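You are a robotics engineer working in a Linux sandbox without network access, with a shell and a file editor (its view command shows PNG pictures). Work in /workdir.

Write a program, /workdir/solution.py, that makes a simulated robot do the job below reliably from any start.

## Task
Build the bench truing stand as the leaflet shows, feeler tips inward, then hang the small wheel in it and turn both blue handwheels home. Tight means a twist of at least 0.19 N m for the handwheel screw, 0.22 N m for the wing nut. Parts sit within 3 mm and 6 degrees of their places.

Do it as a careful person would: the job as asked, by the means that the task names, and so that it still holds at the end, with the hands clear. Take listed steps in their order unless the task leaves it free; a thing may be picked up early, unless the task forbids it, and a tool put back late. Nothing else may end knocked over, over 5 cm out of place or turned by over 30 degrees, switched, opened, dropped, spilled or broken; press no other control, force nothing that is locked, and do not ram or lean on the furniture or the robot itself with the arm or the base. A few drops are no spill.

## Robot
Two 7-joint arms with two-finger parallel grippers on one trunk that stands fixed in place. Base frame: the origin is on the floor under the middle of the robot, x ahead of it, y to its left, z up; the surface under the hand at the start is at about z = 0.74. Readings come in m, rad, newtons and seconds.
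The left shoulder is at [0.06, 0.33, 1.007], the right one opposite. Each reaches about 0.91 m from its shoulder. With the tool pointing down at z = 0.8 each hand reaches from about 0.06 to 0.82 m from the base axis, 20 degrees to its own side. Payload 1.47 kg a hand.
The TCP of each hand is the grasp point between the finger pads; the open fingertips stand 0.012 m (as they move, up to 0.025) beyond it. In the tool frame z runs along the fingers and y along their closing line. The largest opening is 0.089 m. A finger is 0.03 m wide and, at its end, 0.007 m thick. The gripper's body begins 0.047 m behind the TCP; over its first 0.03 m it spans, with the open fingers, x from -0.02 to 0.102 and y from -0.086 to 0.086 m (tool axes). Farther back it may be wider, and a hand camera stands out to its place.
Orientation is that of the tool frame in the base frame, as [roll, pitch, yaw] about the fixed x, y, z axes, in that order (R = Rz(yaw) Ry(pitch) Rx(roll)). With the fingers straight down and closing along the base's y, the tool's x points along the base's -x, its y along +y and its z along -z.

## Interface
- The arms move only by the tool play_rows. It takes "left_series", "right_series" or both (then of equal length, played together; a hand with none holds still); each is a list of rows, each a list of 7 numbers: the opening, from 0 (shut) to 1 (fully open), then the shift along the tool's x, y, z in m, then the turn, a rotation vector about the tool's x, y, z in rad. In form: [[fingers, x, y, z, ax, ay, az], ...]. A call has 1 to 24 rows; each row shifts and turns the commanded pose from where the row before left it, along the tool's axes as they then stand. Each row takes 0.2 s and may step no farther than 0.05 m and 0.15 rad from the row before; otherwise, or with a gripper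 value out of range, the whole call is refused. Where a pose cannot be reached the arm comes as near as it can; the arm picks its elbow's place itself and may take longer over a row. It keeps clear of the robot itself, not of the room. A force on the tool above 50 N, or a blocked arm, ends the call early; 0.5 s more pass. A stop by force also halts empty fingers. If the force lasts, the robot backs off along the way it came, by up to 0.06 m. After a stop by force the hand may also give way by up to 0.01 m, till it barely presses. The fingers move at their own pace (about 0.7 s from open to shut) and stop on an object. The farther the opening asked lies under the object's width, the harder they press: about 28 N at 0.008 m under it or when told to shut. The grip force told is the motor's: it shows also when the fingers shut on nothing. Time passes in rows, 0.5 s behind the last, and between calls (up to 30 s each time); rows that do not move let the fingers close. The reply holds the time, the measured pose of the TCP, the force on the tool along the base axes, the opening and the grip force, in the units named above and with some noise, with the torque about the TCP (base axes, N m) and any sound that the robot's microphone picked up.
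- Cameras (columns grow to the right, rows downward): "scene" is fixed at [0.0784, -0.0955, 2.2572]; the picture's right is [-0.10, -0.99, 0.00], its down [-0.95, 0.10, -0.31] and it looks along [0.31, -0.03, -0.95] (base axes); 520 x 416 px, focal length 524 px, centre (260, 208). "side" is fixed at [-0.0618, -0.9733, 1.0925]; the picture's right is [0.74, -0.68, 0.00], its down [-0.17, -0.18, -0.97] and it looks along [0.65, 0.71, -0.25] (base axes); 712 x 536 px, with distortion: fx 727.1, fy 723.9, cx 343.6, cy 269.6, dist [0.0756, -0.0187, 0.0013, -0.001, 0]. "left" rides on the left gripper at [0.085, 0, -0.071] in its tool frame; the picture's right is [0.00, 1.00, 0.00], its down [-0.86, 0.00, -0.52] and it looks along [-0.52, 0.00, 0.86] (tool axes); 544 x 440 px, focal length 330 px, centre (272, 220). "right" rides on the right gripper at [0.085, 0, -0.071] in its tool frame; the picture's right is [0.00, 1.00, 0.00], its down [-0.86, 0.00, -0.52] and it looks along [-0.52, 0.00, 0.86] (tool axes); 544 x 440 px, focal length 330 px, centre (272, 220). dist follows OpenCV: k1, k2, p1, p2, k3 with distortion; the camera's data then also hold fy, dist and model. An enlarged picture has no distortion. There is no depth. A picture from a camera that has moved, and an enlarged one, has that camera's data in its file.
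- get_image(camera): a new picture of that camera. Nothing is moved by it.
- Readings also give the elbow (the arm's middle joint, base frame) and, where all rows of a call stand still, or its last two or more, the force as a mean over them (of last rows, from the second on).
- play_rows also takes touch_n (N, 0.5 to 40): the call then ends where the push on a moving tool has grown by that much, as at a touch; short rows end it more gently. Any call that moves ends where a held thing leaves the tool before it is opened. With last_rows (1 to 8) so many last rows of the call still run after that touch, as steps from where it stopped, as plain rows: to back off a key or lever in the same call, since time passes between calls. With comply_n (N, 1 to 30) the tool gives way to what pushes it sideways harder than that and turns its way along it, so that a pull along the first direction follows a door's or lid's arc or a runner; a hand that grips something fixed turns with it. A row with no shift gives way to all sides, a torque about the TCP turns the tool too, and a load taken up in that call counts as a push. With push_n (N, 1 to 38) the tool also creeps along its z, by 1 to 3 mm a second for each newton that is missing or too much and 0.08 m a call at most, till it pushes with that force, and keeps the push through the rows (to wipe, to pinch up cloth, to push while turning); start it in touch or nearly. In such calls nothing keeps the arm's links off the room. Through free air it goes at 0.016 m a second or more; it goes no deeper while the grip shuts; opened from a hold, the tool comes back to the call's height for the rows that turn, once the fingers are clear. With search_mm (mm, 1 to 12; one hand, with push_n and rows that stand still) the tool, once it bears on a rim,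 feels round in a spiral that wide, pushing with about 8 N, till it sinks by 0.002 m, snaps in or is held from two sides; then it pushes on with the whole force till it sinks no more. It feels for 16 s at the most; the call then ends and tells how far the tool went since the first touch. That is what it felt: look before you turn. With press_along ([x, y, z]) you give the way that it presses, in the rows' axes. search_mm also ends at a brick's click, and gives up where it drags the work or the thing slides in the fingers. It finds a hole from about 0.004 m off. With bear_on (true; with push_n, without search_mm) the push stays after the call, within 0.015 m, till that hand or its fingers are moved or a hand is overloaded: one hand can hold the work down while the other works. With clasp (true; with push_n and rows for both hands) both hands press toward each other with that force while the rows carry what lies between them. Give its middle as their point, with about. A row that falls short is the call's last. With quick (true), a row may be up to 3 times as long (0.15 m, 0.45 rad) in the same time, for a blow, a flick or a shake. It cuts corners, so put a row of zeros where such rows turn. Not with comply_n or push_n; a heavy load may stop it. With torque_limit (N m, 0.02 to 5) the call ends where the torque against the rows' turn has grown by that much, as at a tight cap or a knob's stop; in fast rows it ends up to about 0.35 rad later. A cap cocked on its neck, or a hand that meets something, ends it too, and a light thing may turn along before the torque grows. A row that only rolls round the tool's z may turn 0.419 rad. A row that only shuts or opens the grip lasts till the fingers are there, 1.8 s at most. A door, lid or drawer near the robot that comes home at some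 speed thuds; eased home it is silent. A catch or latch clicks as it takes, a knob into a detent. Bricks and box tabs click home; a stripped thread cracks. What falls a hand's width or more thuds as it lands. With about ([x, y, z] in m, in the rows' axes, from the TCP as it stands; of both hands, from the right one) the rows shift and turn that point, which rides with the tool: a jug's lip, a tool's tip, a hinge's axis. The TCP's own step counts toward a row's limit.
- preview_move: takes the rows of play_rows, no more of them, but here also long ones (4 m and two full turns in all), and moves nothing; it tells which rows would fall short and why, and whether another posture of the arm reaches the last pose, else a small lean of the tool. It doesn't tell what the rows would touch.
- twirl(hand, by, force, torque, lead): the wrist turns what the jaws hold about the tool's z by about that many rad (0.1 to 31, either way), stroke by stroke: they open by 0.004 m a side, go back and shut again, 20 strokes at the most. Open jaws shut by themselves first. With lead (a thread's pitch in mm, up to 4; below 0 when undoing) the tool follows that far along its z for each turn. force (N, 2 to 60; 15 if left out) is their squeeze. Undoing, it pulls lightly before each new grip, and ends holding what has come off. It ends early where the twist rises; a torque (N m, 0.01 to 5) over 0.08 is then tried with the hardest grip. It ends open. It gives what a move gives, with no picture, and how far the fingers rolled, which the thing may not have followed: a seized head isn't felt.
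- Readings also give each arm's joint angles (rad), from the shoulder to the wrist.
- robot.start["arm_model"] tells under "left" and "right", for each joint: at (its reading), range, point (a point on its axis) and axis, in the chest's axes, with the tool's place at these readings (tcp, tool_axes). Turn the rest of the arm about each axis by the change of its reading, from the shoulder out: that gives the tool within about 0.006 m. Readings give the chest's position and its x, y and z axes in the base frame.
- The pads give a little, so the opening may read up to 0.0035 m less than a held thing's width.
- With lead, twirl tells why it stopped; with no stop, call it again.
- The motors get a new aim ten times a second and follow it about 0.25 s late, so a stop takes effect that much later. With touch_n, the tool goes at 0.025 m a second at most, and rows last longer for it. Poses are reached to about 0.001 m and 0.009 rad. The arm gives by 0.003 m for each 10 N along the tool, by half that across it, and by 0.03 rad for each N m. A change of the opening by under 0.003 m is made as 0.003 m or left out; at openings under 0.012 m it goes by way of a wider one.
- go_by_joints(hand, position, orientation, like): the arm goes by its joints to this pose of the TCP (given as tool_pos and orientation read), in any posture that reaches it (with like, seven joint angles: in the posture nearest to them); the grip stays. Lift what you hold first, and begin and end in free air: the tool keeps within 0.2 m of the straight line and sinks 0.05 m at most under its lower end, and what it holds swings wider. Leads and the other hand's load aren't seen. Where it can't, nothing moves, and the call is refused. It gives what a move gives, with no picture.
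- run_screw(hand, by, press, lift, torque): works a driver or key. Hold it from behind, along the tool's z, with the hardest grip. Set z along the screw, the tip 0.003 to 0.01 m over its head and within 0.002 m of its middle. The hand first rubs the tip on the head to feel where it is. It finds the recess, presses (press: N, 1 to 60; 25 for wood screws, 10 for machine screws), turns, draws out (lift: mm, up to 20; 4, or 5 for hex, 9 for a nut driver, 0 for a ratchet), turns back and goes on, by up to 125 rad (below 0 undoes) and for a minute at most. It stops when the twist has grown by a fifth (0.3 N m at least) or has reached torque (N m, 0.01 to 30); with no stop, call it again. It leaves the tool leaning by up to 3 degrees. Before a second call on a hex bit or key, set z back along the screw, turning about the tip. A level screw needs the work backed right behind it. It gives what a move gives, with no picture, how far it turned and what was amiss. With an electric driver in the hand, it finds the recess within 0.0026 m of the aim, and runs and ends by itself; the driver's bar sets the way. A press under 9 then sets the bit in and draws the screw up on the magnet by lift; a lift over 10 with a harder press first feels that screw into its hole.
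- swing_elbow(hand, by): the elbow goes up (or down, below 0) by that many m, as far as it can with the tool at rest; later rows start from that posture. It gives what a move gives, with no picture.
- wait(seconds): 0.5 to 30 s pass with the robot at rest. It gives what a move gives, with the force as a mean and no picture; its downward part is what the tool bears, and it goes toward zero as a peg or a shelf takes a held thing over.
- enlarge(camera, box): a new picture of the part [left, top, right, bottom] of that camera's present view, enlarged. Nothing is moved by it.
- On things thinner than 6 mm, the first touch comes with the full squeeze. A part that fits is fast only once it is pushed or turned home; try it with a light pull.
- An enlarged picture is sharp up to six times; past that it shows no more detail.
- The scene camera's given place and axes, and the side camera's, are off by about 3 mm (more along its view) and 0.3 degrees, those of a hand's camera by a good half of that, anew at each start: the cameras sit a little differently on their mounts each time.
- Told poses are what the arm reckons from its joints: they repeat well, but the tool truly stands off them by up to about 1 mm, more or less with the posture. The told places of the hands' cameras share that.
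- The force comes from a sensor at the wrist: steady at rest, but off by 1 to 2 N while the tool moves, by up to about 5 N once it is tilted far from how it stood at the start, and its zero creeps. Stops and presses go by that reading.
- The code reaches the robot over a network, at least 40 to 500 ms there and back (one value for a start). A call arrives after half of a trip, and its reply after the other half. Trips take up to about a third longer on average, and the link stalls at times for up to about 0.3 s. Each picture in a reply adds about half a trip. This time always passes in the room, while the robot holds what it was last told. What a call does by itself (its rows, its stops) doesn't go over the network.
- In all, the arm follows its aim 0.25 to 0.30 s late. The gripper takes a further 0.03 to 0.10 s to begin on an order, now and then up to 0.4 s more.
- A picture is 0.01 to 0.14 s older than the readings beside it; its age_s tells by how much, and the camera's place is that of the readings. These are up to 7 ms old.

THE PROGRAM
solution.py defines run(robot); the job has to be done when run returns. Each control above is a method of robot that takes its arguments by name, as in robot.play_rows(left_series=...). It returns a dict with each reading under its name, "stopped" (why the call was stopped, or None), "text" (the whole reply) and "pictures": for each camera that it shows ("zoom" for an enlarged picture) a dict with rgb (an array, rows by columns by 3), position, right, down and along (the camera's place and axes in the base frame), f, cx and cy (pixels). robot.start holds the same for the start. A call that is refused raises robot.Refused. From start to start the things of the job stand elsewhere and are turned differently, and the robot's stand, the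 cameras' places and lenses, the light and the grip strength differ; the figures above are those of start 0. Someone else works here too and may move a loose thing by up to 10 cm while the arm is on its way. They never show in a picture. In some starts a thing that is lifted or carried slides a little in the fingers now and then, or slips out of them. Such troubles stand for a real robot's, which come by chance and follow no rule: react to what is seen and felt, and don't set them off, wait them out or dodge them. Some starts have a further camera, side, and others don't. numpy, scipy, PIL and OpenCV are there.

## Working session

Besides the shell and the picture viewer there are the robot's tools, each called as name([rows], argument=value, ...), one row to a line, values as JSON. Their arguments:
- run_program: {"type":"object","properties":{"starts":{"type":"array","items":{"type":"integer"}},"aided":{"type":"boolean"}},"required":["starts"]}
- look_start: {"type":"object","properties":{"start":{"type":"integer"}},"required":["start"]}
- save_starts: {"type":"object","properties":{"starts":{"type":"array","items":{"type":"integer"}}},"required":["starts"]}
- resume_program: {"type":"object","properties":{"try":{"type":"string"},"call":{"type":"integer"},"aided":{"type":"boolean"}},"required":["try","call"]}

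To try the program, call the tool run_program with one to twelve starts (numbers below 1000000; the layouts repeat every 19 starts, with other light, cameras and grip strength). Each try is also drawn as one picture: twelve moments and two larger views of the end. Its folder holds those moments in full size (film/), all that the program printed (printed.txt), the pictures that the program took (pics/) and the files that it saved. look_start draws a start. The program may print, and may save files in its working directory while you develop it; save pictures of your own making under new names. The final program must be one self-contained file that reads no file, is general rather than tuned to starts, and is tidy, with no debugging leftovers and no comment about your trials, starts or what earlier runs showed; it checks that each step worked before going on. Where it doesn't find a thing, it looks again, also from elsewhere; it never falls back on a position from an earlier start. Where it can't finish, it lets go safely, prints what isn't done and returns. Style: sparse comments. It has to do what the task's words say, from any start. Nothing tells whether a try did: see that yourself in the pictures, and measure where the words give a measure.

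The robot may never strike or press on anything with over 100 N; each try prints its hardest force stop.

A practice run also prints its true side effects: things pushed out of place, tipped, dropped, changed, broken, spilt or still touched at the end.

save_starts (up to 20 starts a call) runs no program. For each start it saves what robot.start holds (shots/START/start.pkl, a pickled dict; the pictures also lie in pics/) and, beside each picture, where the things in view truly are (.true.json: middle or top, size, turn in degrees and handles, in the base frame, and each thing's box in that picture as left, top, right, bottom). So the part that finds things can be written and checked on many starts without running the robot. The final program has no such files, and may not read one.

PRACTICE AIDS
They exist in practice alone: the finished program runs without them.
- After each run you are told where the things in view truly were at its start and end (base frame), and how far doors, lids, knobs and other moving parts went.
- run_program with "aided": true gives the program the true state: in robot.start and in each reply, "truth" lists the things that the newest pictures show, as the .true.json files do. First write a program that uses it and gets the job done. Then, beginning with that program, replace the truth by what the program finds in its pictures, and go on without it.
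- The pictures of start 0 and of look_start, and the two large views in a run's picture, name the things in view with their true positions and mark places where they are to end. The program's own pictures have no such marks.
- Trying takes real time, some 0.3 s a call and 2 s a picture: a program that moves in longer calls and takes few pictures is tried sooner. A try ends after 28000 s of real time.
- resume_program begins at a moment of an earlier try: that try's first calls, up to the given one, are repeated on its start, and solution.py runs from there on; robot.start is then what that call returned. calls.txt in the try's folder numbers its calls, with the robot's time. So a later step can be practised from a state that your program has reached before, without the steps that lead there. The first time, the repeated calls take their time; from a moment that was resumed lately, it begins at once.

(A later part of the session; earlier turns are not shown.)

View /tmp/m.png

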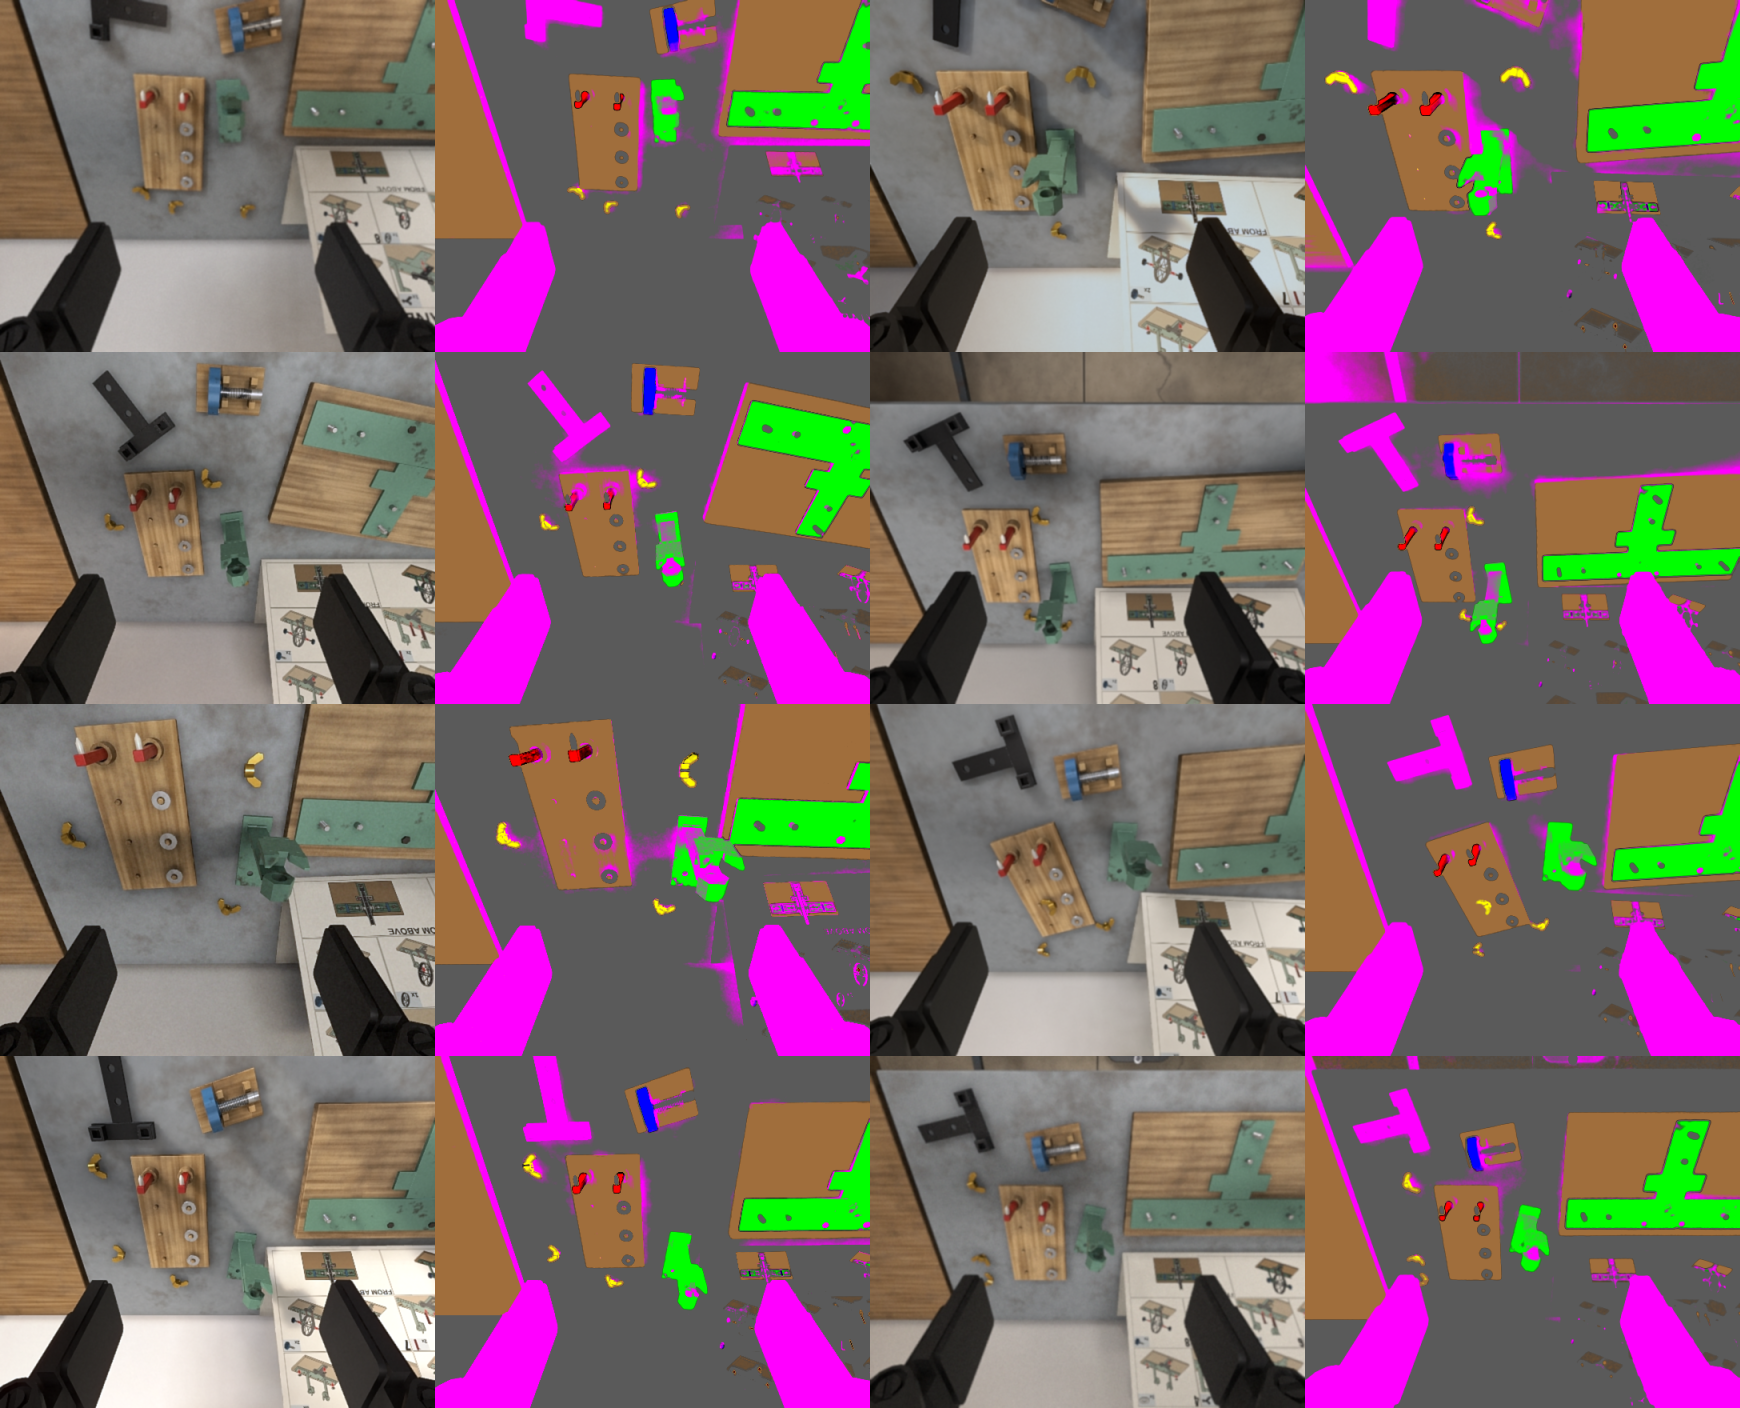

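```bash
cd /workdir; ls -la . src dev runs; cat src/a_head.py src/b_shape.py src/d_vision.py
```

```text
.:
total 52
drwxr-xr-x  9 agent agent 4096 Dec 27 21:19 .
drwxr-xr-x 22 root  root  4096 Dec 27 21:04 ..
drwxr-xr-x  2 agent agent 4096 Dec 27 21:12 __pycache__
drwxr-xr-x  2 agent agent 4096 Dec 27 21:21 dev
-rw-r--r--  1 agent agent  913 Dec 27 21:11 mont.py
-rw-r--r--  1 agent agent 1915 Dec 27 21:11 motion.py
drwxr-xr-x  2 agent agent 4096 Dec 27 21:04 pics
drwxr-xr-x  6 agent agent 4096 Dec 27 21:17 runs
drwxr-xr-x 21 agent agent 4096 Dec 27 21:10 shots
-rw-r--r--  1 agent agent  719 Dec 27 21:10 show_truth.py
-rw-r--r--  1 agent agent 2854 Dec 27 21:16 solution.py
drwxr-xr-x  2 agent agent 4096 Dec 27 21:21 src
drwxr-xr-x  3 agent agent 4096 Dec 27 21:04 start0

dev:
total 28
drwxr-xr-x 2 agent agent 4096 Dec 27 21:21 .
drwxr-xr-x 9 agent agent 4096 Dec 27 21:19 ..
-rw-r--r-- 1 agent agent 6465 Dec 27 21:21 calib.py
-rw-r--r-- 1 agent agent 4813 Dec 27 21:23 models0.py
-rw-r--r-- 1 agent agent 1626 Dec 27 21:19 rect.py

runs:
total 24
drwxr-xr-x 6 agent agent 4096 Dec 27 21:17 .
drwxr-xr-x 9 agent agent 4096 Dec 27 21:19 ..
drwxr-xr-x 4 agent agent 4096 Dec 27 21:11 002_start0
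drwxr-xr-x 4 agent agent 4096 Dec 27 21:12 003_start0
drwxr-xr-x 4 agent agent 4096 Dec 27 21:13 004_start0
drwxr-xr-x 4 agent agent 4096 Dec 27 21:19 005_start0

src:
total 28
drwxr-xr-x 2 agent agent 4096 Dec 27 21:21 .
drwxr-xr-x 9 agent agent 4096 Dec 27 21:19 ..
-rw-r--r-- 1 agent agent 1889 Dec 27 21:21 a_head.py
-rw-r--r-- 1 agent agent 5496 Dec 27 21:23 b_shape.py
-rw-r--r-- 1 agent agent 6082 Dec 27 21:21 d_vision.py
"""Builds the bench truing stand, hangs the wheel in it and turns the handwheels home.

Lengths are in mm and poses are 4x4 matrices in the base frame; only the robot's own calls use metres.
"""
import itertools

import cv2
import numpy as np
from scipy.spatial.transform import Rotation

TABLE = 740.0
X, Y, Z = np.eye(3)
PI = np.pi
rad = np.radians


class Trouble(Exception):
    """A step did not work."""


# ---------------------------------------------------------------- poses

def unit(v):
    v = np.asarray(v, float)
    return v / max(np.linalg.norm(v), 1e-9)


def norm(v):
    return float(np.linalg.norm(v))


def pose(p=(0, 0, 0), R=None):
    T = np.eye(4)
    T[:3, 3] = p
    if R is not None:
        T[:3, :3] = R
    return T


def shift(x=0.0, y=0.0, z=0.0):
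    return pose((x, y, z))


def turn(axis, angle=1.0):
    return pose(R=Rotation.from_rotvec(np.asarray(axis, float) * angle).as_matrix())


def level(x, y, z, yaw):
    return shift(x, y, z) @ turn(Z, yaw)


def frame(p, z, x):
    z = unit(z)
    x = unit(x - z * np.dot(x, z))
    return pose(p, np.column_stack([x, np.cross(z, x), z]))


def inv(T):
    return pose(-T[:3, :3].T @ T[:3, 3], T[:3, :3].T)


def apply(T, P):
    return np.asarray(P, float) @ T[:3, :3].T + T[:3, 3]


def rotvec(R):
    return Rotation.from_matrix(R[:3, :3]).as_rotvec()


def yaw_of(v):
    return float(np.arctan2(v[1], v[0]))


def heading(yaw):
    return np.array([np.cos(yaw), np.sin(yaw), 0.0])


def wrap(a, period=2 * PI):
    return (a + period / 2) % period - period / 2


def angle(a, b):
    return float(np.arccos(np.clip(np.dot(unit(a), unit(b)), -1, 1)))


def moved(T, d):
    return pose(T[:3, 3] + d, T[:3, :3])


def turned(T, rv, point):
    return pose(point) @ turn(rv) @ pose(-np.asarray(point)) @ T


def apart(A, B):
    return norm(A[:3, 3] - B[:3, 3]), norm(rotvec(A[:3, :3].T @ B[:3, :3]))


# ---------------------------------------------------------------- shapes

ALONG_X = frame((0, 0, 0), X, Y)
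ALONG_Y = frame((0, 0, 0), -Y, X)


class Piece:
    """A convex solid and its edges: rows of start, end, the two faces' normals, and 'only as outline'."""

    def __init__(self, corners, planes, edges, colour):
        self.corners, self.planes, self.edges, self.colour = corners, planes, edges, colour


def prism(outline, z0, z1, colour, T=None, taper=1.0, upper=None, smooth=False, drawn=True):
    T = np.eye(4) if T is None else T
    outline = np.asarray(outline, float)
    n, middle, after = len(outline), outline.mean(0), np.roll(outline, -1, 0)
    upper = middle + (outline - middle) * taper if upper is None else np.asarray(upper, float)
    if np.sum(outline[:, 0] * after[:, 1] - outline[:, 1] * after[:, 0]) < 0:
        outline, upper = outline[::-1], upper[::-1]
    low, top = apply(T, np.c_[outline, np.full(n, z0)]), apply(T, np.c_[upper, np.full(n, z1)])
    low2, top2 = np.roll(low, -1, 0), np.roll(top, -1, 0)
    sides = np.cross(low2 - low, top - low)
    sides /= np.linalg.norm(sides, axis=1)[:, None]
    up = np.tile(T[:3, 2], (n, 1))
    normals, on = np.vstack([sides, -up[0], up[0]]), np.vstack([low, low[0], top[0]])
    edges = np.vstack([np.c_[low, low2, sides, -up, np.zeros(n)], np.c_[top, top2, sides, up, np.zeros(n)],
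                       np.c_[low, top, sides, np.roll(sides, 1, 0), np.full(n, smooth)]])
    return Piece(np.vstack([low, top]), np.c_[normals, np.sum(normals * on, 1)], edges[:3 * n * drawn], colour)


def oblong(x0, x1, y0, y1):
    return [(x0, y0), (x1, y0), (x1, y1), (x0, y1)]


def box(x0, x1, y0, y1, z0, z1, colour, **more):
    return prism(oblong(x0, x1, y0, y1), z0, z1, colour, **more)


def circle(r, n, x=0.0, y=0.0, phase=0.0):
    a = phase + np.arange(n) * 2 * PI / n
    return np.c_[x + r * np.cos(a), y + r * np.sin(a)]


def rod(r, z0, z1, colour, x=0.0, y=0.0, n=20, **more):
    return prism(circle(r * (1 + 3.3 / n ** 2), n, x, y), z0, z1, colour, smooth=True, **more)


def mark(outline, z, colour, T=None, facing=1):
    """The rim of a hole in a flat face."""
    T = np.eye(4) if T is None else T
    a = apply(T, np.c_[outline, np.full(len(outline), z)])
    up = np.tile(facing * T[:3, 2], (len(a), 1))
    return Piece(a[:0], None, np.c_[a, np.roll(a, -1, 0), up, up, np.zeros(len(a))], colour)


def hoop(r0, r1, half, colour, n=36):
    pieces, a = [], np.arange(n + 1) * 2 * PI / n
    grow = 1 + 3.3 / n ** 2
    for i in range(n):
        u, v = np.array([np.cos(a[i:i + 2]), np.sin(a[i:i + 2])]).T * grow
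        piece = prism([r0 * u, r1 * u, r1 * v, r0 * v], -half, half, colour)
        piece.edges = piece.edges[[1, 3, 5, 7]]
        pieces.append(piece)
    return pieces


class Shape:
    """A thing made of convex pieces, with points along its edges."""

    def __init__(self, pieces, step=4.0):
        self.solids = [p for p in pieces if p.planes is not None]
        self.planes = np.vstack([p.planes for p in self.solids])
        self.starts = np.cumsum([0] + [len(p.planes) for p in self.solids[:-1]])
        self.corners = np.vstack([p.corners for p in self.solids])
        self.middle = (self.corners.min(0) + self.corners.max(0)) / 2
        self.radius = np.linalg.norm(self.corners - self.middle, axis=1).max()
        self.colour = pieces[0].colour
        edges = np.vstack([p.edges for p in pieces])
        colours = np.concatenate([[p.colour] * len(p.edges) for p in pieces])
        length = np.linalg.norm(edges[:, 3:6] - edges[:, :3], axis=1)
        count = np.maximum(1, np.round(length / step)).astype(int)
        self.index = np.repeat(np.arange(len(edges)), count)
        self.share = np.concatenate([(np.arange(k) + 0.5) / k for k in count])
        e = edges[self.index]
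        P, n1, n2 = e[:, :3] + self.share[:, None] * (e[:, 3:6] - e[:, :3]), e[:, 6:9], e[:, 9:12]
        sharp = np.sum(n1 * n2, 1) < 0.5
        beyond = self.depth(P + 0.4 * (n1 + n2)) < 0
        seam = (self.depth(P + 0.4 * n1 - 0.15 * n2) < 0) | (self.depth(P + 0.4 * n2 - 0.15 * n1) < 0)
        keep = ~(sharp & seam & ~beyond) & (self.depth(P) > -0.3)
        self.index, self.share, e = self.index[keep], self.share[keep], e[keep]
        self.points, self.n1, self.n2, self.smooth = P[keep], n1[keep], n2[keep], e[:, 12] > 0
        self.tangents = (e[:, 3:6] - e[:, :3]) / length[self.index, None]
        self.weights = np.minimum(1.0, (length / count)[self.index] / step)
        self.colours = colours[self.index]

    def depth(self, P):
        """About the distance of each point from the surface; below 0 inside."""
        d = P @ self.planes[:, :3].T - self.planes[:, 3]
        return np.maximum.reduceat(d, self.starts, axis=1).min(1)

    def hides(self, eye, P):
        ray = P - eye
        t = np.clip(ray @ (self.middle - eye) / np.sum(ray * ray, 1), 0, 1)
        near = np.linalg.norm(eye + t[:, None] * ray - self.middle, axis=1) < self.radius
        hidden = np.zeros(len(P), bool)
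        if near.any():
            rate = (ray[near] @ self.planes[:, :3].T).astype(np.float32)
            t = (self.planes[:, 3] - self.planes[:, :3] @ eye).astype(np.float32) / np.where(rate == 0, 1e-9, rate)
            enter = np.maximum.reduceat(np.where(rate < 0, t, 0), self.starts, axis=1)
            leave = np.minimum.reduceat(np.where(rate >= 0, t, 1), self.starts, axis=1)
            hidden[near] = (enter < leave).any(1)
        return hidden


# ---------------------------------------------------------------- pictures

class View:
    """A picture with its camera. `blocks` lists what of the robot stands in it."""

    def __init__(self, picture, correction=None, white=(1, 1, 1), blocks=()):
        axes = np.column_stack([picture['right'], picture['down'], picture['along']])
        self.told = pose(1000 * np.asarray(picture['position']), Rotation.from_matrix(axes).as_matrix())
        self.pose = self.told if correction is None else self.told @ correction
        self.f, self.centre = float(picture['f']), np.array([picture['cx'], picture['cy']], float)
        self.image = cv2.GaussianBlur(np.asarray(picture['rgb'], np.float32), (0, 0), 0.6) / np.float32(white)
        self.size = np.array(self.image.shape[1::-1])
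        self.blocks = list(blocks)
        self.maps = {}

    @property
    def eye(self):
        return self.pose[:3, 3]

    def project(self, P):
        Q = (np.asarray(P, float) - self.eye) @ self.pose[:3, :3]
        return self.centre + self.f * Q[..., :2] / np.maximum(Q[..., 2:], 1.0)

    def scale(self, p):
        return self.f / max(np.dot(p - self.eye, self.pose[:3, 2]), 20.0)

    def on_plane(self, uv, z):
        uv = np.asarray(uv, float)
        ray = np.concatenate([(uv - self.centre) / self.f, np.ones(uv.shape[:-1] + (1,))], -1) @ self.pose[:3, :3].T
        return self.eye + ray * (z - self.eye[2]) / np.minimum(ray[..., 2:], -1e-3)

    def inside(self, uv, margin=0):
        return np.all((uv >= margin) & (uv <= self.size - margin), axis=-1)

    def likeness(self, colour):
        if colour not in self.maps:
            self.maps[colour] = colour_map(self.image, colour)
        return self.maps[colour]


def sample(image, uv):
    uv = (uv - 0.5).astype(np.float32)
    return cv2.remap(image, uv[..., 0], uv[..., 1], cv2.INTER_LINEAR, borderMode=cv2.BORDER_REPLICATE)


def ramp(x, a, b):
    return np.clip((x - a) / (b - a), 0, 1)


def colour_map(image, colour):
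    """How much each pixel looks like that material, from 0 to 1; the bench's grey is about 128."""
    r, g, b = np.log(np.moveaxis(image, 2, 0) + 6)
    if colour == 'green':
        return ramp(g - r, 0.06, 0.18) * ramp(g - b, -0.05, 0.05)
    if colour == 'red':
        return ramp(r - g, 0.6, 0.9) * ramp(g - b, 0.5, 0.3)
    if colour == 'blue':
        return ramp(b - r, 0.25, 0.45) * ramp(b - g, 0.0, 0.1)
    if colour == 'brass':
        return ramp((g - b) - (r - g), 0.3, 0.55) * ramp(r - g, 0.0, 0.1)
    if colour == 'wood':
        return ramp(r - b, 0.2, 0.4) * ramp(r - g, 0.6, 0.45) * ramp(r - g, 0.05, 0.12)
    if colour == 'black':
        return ramp(np.maximum(np.maximum(r, g), b), 4.65, 4.25)
    if colour == 'steel':
        return ramp(np.abs(r - b), 0.4, 0.2) * ramp(g - r, 0.18, 0.06) * ramp(g, 3.9, 4.3)
    return np.ones_like(g)


def visible_edges(shape, T, view, others=()):
    """Those edge points that the view shows: their numbers, and whether each lies on the outline."""
    eye = apply(inv(T), view.eye)
    ray = eye - shape.points
    ray /= np.linalg.norm(ray, axis=1)[:, None]
    f1, f2 = np.sum(ray * shape.n1, 1), np.sum(ray * shape.n2, 1)
    outline = f1 * f2 < 0
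    crease = (np.minimum(f1, f2) > 0.1) & ~shape.smooth
    i = np.flatnonzero(outline | crease)
    i = i[view.inside(view.project(apply(T, shape.points[i])), 3)]
    out = shape.n1[i] + shape.n2[i]
    lifted = shape.points[i] + 0.5 * ray[i] + 0.15 * out / np.linalg.norm(out, axis=1)[:, None]
    shown = ~shape.hides(eye, lifted)
    i, lifted = i[shown], lifted[shown]
    for other, at in [*others, *view.blocks]:
        shown = ~other.hides(apply(inv(at), view.eye), apply(inv(at) @ T, lifted))
        i, lifted = i[shown], lifted[shown]
    return i, outline[i]


def match_edges(shape, T, view, i, outline, reach):
    """Looks across each edge for its picture: gives points, pixels, normals, offsets in pixels, strengths."""
    P = apply(T, shape.points[i])
    uv = view.project(P)
    along = view.project(P + 0.1 * shape.tangents[i] @ T[:3, :3].T) - uv
    stretch = np.linalg.norm(along, axis=1) + 1e-9
    along /= stretch[:, None]
    normal = along[:, ::-1] * (1, -1)
    outward = view.project(P + 0.1 * (shape.n1[i] + shape.n2[i]) @ T[:3, :3].T) - uv
    normal *= np.where(np.sum(normal * outward, 1) < 0, -1, 1)[:, None]
    scale = view.scale(P.mean(0))
    sigma = max(reach * scale, 1.0)
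    pitch = max(0.5, sigma / 6)
    k = int(2.2 * sigma / pitch) + 6
    steps = np.arange(-k, k + 1) * pitch
    line = uv[:, None] + steps[None, :, None] * normal[:, None]
    profile = sum(sample(view.image, line + s * along[:, None]) for s in (-1.5, 0, 1.5)) / 3
    w = max(1, int(round(1 / pitch)))
    change = np.zeros(profile.shape[:2], np.float32)
    a, b = profile[:, 2 * w:], profile[:, :-2 * w]
    change[:, w:-w] = np.linalg.norm(a - b, axis=2) / (np.linalg.norm(a + b, axis=2) / 2 + 60)
    own = np.empty_like(change)
    for colour in set(shape.colours[i]):
        rows = shape.colours[i] == colour
        own[rows] = sample(view.likeness(colour), line[rows])
    far = max(1, int(round(2 / pitch)))
    within, without = np.roll(own, far, 1), np.roll(own, -far, 1)
    fits = np.where(outline[:, None], (0.15 + 0.85 * within) * (1 - 0.6 * without),
                    0.05 + 0.35 * np.maximum(within, without))
    strength = change ** 2 / (change ** 2 + 0.05 ** 2) * fits * view.inside(line, 1)
    peak = (change >= np.roll(change, 1, 1)) & (change > np.roll(change, -1, 1))
    peak[:, :far + 1] = peak[:, -far - 1:] = False
    best = np.argmax(peak * strength * np.sqrt(change) * np.exp(-0.5 * (steps / sigma) ** 2), 1)
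    best = np.clip(best, 1, len(steps) - 2)
    rows = np.arange(len(i))
    lo, mid, hi = change[rows, best - 1], change[rows, best], change[rows, best + 1]
    offset = steps[best] + pitch * np.clip(0.5 * (lo - hi) / np.minimum(lo - 2 * mid + hi, -1e-6), -1, 1)
    weight = shape.weights[i] * np.minimum(1, stretch / (0.1 * scale))
    return P, uv, normal, offset, (peak * strength)[rows, best], weight
```

```bash
cd /workdir; cat dev/models0.py; cat motion.py; cat show_truth.py; cat mont.py
```

```text
def base(h1=19,h2=25,w=180,v0=32,v1=92,sw=25,s0=-98,cw=50,c0=-13,c1=17,su=150,sv=62,du=105,dv=-38,bv=-78,sh=45,dh=34,bw=190,bd=110):
    ps=[box(-w,w,v0,v1,h1,h2,'green'),box(-sw,sw,s0,v0,h1,h2,'green'),box(-cw,cw,c0,c1,h1,h2,'green'),box(-bw,bw,-bd,bd,0,h1,'wood')]
    for x,y in ((-su,sv),(su,sv),(0,bv)): ps+=[rod(4,h2,sh-1,'steel',x,y,12),rod(4,sh-1,sh,'steel',x,y,12,taper=.75)]
    for x,y in ((-du,sv),(du,sv),(0,dv)): ps+=[rod(4,h2,dh-1.5,'any',x,y,12),rod(4,dh-1.5,dh,'steel',x,y,12,taper=.65)]
    return ps
def upright(f0=-89,f1=21,fw=20,ft=6,p0=-73,p1=-67,pw=13,ph=140,b0=-79,b1=-61,br=14,az=152,k0=-103.5,k1=-97.5,kw=18,kz=120,kn=147.5,kt=166,s0=114,s1=120,sw=13,hr=4.5,dh=-45,nw=4.3,hb=7,t0=11,t1=16,kv=153):
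    ps=[box(f0,f1,-fw,fw,0,ft,'green'),box(p0,p1,-pw,pw,ft,ph,'green'),prism(circle(br,6,0,az),b0,b1,'green',ALONG_X),
        box(k0,k1,-kw,kw,kz,kn,'green'),box(k0+1,p0,-sw,sw,s0,s1,'green')]
    for s in (1,-1): ps.append(prism([(s*nw,kn),(s*kw,kn),(s*kw,kv),(s*t1,kt),(s*t0,kt),(s*nw,kv)],k0+1,k1-1,'green',ALONG_X))
    ps+=[mark(circle(hr,12,x),ft,'green') for x in (0,dh)]+[mark(circle(hb,16,0,az),b0,'green',ALONG_X,-1),mark(circle(hb,16,0,az),b1,'green',ALONG_X)]
    return ps
def bar(lw=14,l0=-16,c0=68,c1=92,cw=46,t=6,su=34,sv=80,sw=10,sh=22,hw=5.5,hr=4.5,dv=40):
    ps=[box(-lw,lw,l0,c0,0,t,'black'),box(-cw,cw,c0,c1,0,t,'black')]
    for s in (1,-1): ps+=[box(s*su-sw,s*su+sw,sv-sw,sv+sw,t,sh,'black'),mark(circle(hw*2**.5,4,s*su,sv,PI/4),sh,'black')]
    return ps+[mark(circle(hr,12,0,y),t,'black') for y in (0,dv)]
def nut(r=8,h=11.5,t=1.7,a=3,bx=12,bz=4.5,cx=20,cz=15,dx=19,dz=21.7,ex=13.5,ez=22,fx=6.5,hr=4.5):
    ps=[rod(r,0,h,'brass'),mark(circle(hr,12),0,'brass',facing=-1),mark(circle(hr,12),h,'brass')]
    for s in (1,-1): ps.append(prism([(s*7,a),(s*bx,bz),(s*cx,cz),(s*dx,dz),(s*ex,ez),(s*fx,h)],-t,t,'brass',ALONG_Y))
    return ps
def washer(r=12,t=2,hr=5): return [rod(r,0,t,'steel',n=28),mark(circle(hr,16),t,'steel')]
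def feeler(w=5,h=70,tz=62,tr=3.5,a=13,b=19):
    return [box(-w,w,-w,w,0,h,'red'),rod(tr,w,a,'steel',0,tz,12,T=ALONG_X),rod(tr,a,b,'steel',0,tz,12,T=ALONG_X,taper=.3)]
def screw(R=28,t=7,hb=9,hr=9,r=6.9,pz=48,pr=6.3,L=62,ri=20):
    return [prism(circle(R,14),-t,t,'blue',smooth=True),rod(hr,t,hb,'blue'),rod(r,hb,pz,'any'),rod(pr,pz,L,'steel')]
def wheel(R=107.5,r=95,w=11,hr=14,hw=25,ar=4,aw=58,fr=24,cr=18,cw=34.5,nr=9,nw=45.5):
    return hoop(r,R,w,'black')+[rod(hr,-hw,hw,'any'),rod(ar,-aw,aw,'any',n=12),rod(cr,hw,cw,'any'),rod(cr,-cw,-hw,'any'),rod(nr,-nw,nw,'any',n=12)]
def upright(f0=-88,f1=22,fw=20,ft=6,p0=-74,p1=-68,pw=13,ph=138,b0=-80,b1=-62,br=14.4,az=150,k0=-103.4,k1=-97,kw=18,kz=118.7,kn=145.4,kt=166,s0=112,s1=118,sw=13,hr=4.5,dh=-45,nw=4.5,hb=7.1,t0=14,t1=18,kv=152,u0=-100,u1=-97.5,sx=-102):
    ps=[box(f0,f1,-fw,fw,0,ft,'green'),box(p0,p1,-pw,pw,ft,ph,'green'),prism(circle(br,6,0,az),b0,b1,'green',ALONG_X),
        box(k0,k1,-kw,kw,kz,kn,'green'),box(sx,p0,-sw,sw,s0,s1,'green')]
    for s in (1,-1): ps+=[box(k0,k1,s*nw,s*kw,kn,kv,'green'),box(k0,k1,s*nw,s*kw,kv,kt,'green',upper=oblong(u0,u1,s*t0,s*t1))]
    ps+=[mark(circle(hr,12,x),ft,'green') for x in (0,dh)]+[mark(circle(hb,16,0,az),b0,'green',ALONG_X,-1),mark(circle(hb,16,0,az),b1,'green',ALONG_X)]
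    return ps
def screw(R=26.8,A=1.5,t=7,hb=9.2,hr=9,r=6.5,pz=47.5,pr=6.35,L=62,ri=20):
    a=np.arange(42)*2*PI/42; o=np.c_[np.cos(a),np.sin(a)]*(R+A*np.cos(7*a))[:,None]
    return [prism(o,-t,t,'blue',smooth=True),rod(hr,t,hb,'blue'),rod(r,hb,pz,'any'),rod(pr,pz,L,'steel'),mark(circle(ri,24),-t,'blue',facing=-1),mark(circle(ri,24),t,'blue')]
def wheel(R=107.2,r=101.5,w=12.5,r2=97,w2=7,hr=12,hw=26,ar=4,aw=58,fr=21,cr=15,cw=34.5,nr=8,nw=45.5,fw=24.5):
    return hoop(r,R,w,'black')+hoop(r2,r+1,w2,'black')+[rod(hr,-hw,hw,'any'),rod(ar,-aw,aw,'any',n=12),rod(cr,hw,cw,'any'),rod(cr,-cw,-hw,'any'),rod(nr,-nw,nw,'any',n=12),rod(fr,fw,hw,'any'),rod(fr,-hw,-fw,'any')]
def finger(pw=15,pt=1.8,pe=0.8,pl=46,c=1.8,w=16,t=7,e=0,l=48,rw=8,rt=14,re=8,y0=0):
    def o(w,z0,z1): return [(-w,z0+c),(-w+c,z0),(w-c,z0),(w,z0+c),(w,z1-c),(w-c,z1),(-w+c,z1),(-w,z1-c)]
    return [prism(o(pw,-pl,-pe),-pt,-y0,'black',ALONG_Y),prism(o(w,-l,-e),-t,-pt,'black',ALONG_Y),box(-rw,rw,t,rt,-l-10,-re,'black')]
def fingerT(v,s): return v.tool@turn(Z,0 if s>0 else PI)@shift(0,v.gap/2,tip(v.gap))
def finger(pw=15,pt=1.6,pe=2.3,pl=46,pc=1.6,c=1.6,w=15.6,t0=6,t1=7.6,e=1.6,l=47,rw=7,rt=12,rt1=13.6,re=14,y0=0):
    return [box(-pw,pw,y0,pt,-pl,-pe-pc,'black'),box(-pw,pw,y0,pt,-pe-pc,-pe,'black',upper=oblong(-pw+pc,pw-pc,y0,pt)),
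      box(-w,w,pt,t1,-l,-e-c,'black',upper=oblong(-w,w,pt,t0)),box(-w,w,pt,t0,-e-c,-e,'black',upper=oblong(-w+c,w-c,pt,t0)),
      box(-rw,rw,pt,rt1,-l,-re,'black',upper=oblong(-rw,rw,pt,rt)),box(-17,17,-1,30,-80,-l+1,'black',drawn=False)]
import numpy as np, pickle, os
from scipy.spatial.transform import Rotation as Rot
def rpy(o): return Rot.from_euler('xyz',o).as_matrix()
def look_R(z, xhint):
    z=np.array(z,float); z/=np.linalg.norm(z); x=np.array(xhint,float); x-=z*(x@z); x/=np.linalg.norm(x)
    return np.column_stack([x,np.cross(z,x),z])
class M:
    def __init__(s,robot): s.r=robot; s.last=robot.start; s.n=0
    def pose(s,h): return np.array(s.last[h+'_tool_pos']), rpy(s.last[h+'_orientation'])
    def go(s,h,p,R,g=1.0,**kw):
        p0,R0=s.pose(h); p=np.array(p,float)
        rv=Rot.from_matrix(R0.T@R).as_rotvec()
        n=max(1,int(np.ceil(max(np.linalg.norm(p-p0)/0.04,np.linalg.norm(rv)/0.14))))
        rows=[];Rc=R0
        for i in range(n):
            rows.append([g,*(Rc.T@(p-p0)/n),*(rv/n)]); Rc=Rc@Rot.from_rotvec(rv/n).as_matrix()
        for i in range(0,n,24):
            s.last=s.r.play_rows(**{h+'_series':[[float(v) for v in r] for r in rows[i:i+24]]},**kw)
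        return s.last
    def save(s,name,rep):
        pickle.dump(rep,open(name+'.pkl','wb'))
def cam_pose(campos, target, xhint):
    """tool pose which puts the hand camera at campos looking at target; xhint ~ tool x direction"""
    a=np.array(target,float)-campos; a/=np.linalg.norm(a)
    x=np.array(xhint,float); x-=a*(x@a); x/=np.linalg.norm(x)   # picture up
    C=np.column_stack([np.cross(-x,a),-x,a])
    T=np.column_stack([[0,1,0],[-0.8553,0,-0.518],[-0.518,0,0.8553]])
    R=C@T.T
    u,_,v=np.linalg.svd(R); R=u@v
    return np.array(campos)-R@[0.085,0,-0.071],R
def proj(c,P):
    d=np.array(P,float)-c['position']; z=d@c['along']
    return np.stack([c['cx']+c['f']*(d@c['right'])/z, c['cy']+c['f']*(d@c['down'])/z],-1)
def zoom(robot,cam,c,P,k):
    u,v=proj(c,P); H,W=c['rgb'].shape[:2]; w,h=W/k/2,H/k/2
    u=min(max(u,w),W-w); v=min(max(v,h),H-h)
    return robot.enlarge(camera=cam,box=[int(round(x)) for x in (u-w,v-h,u+w,v+h)])
import json,glob,sys,pickle
def truth(s):
    seen={}
    for f in sorted(glob.glob(f'/workdir/shots/{s}/pics/*.true.json')):
        for t in json.load(open(f))['things']:
            seen[(t['name'],tuple(t.get('centre',t.get('top',[]))))]=t
    return [seen[k] for k in sorted(seen)]
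if __name__=='__main__':
  for s in sys.argv[1:]:
    d=pickle.load(open(f'shots/{s}/start.pkl','rb'))
    print('=== start',s, d['left_tool_pos'][:3],d['right_tool_pos'], 'side' in d['pictures'])
    o={}
    for t in truth(s):
        o.setdefault(t['name'],[]).append('(%d %d %d)'%(t['centre'][0]*1000,t['centre'][1]*1000,t['yaw']))
    print('; '.join(k.split()[-1]+''.join(v) for k,v in o.items() if k not in('stud washer',)))
import cv2,sys,numpy as np,os
def mont(files,out,cols=3,rot=False,scale=1.0,label=True):
    ims=[]
    for f in files:
        i=cv2.imread(f) if isinstance(f,str) else f
        if rot: i=i[::-1,::-1].copy()
        if scale!=1: i=cv2.resize(i,None,fx=scale,fy=scale,interpolation=cv2.INTER_CUBIC if scale>1 else cv2.INTER_AREA)
        i=i.copy()
        if label and isinstance(f,str): cv2.putText(i,os.path.basename(f)[:-4],(3,14),0,0.45,(0,255,255),1)
        ims.append(i)
    h=max(i.shape[0] for i in ims); w=max(i.shape[1] for i in ims)
    rows=-(-len(ims)//cols); o=np.zeros((rows*h,min(cols,len(ims))*w,3),np.uint8)
    for k,i in enumerate(ims): o[k//cols*h:k//cols*h+i.shape[0],k%cols*w:k%cols*w+i.shape[1]]=i
    cv2.imwrite(out,o)
if __name__=='__main__':
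    a=sys.argv[1:]; kw={}
    while '=' in a[0]:
        k,v=a.pop(0).split('='); kw[k]=eval(v)
    mont(a,kw.pop('out','/tmp/m.png'),**kw)
```

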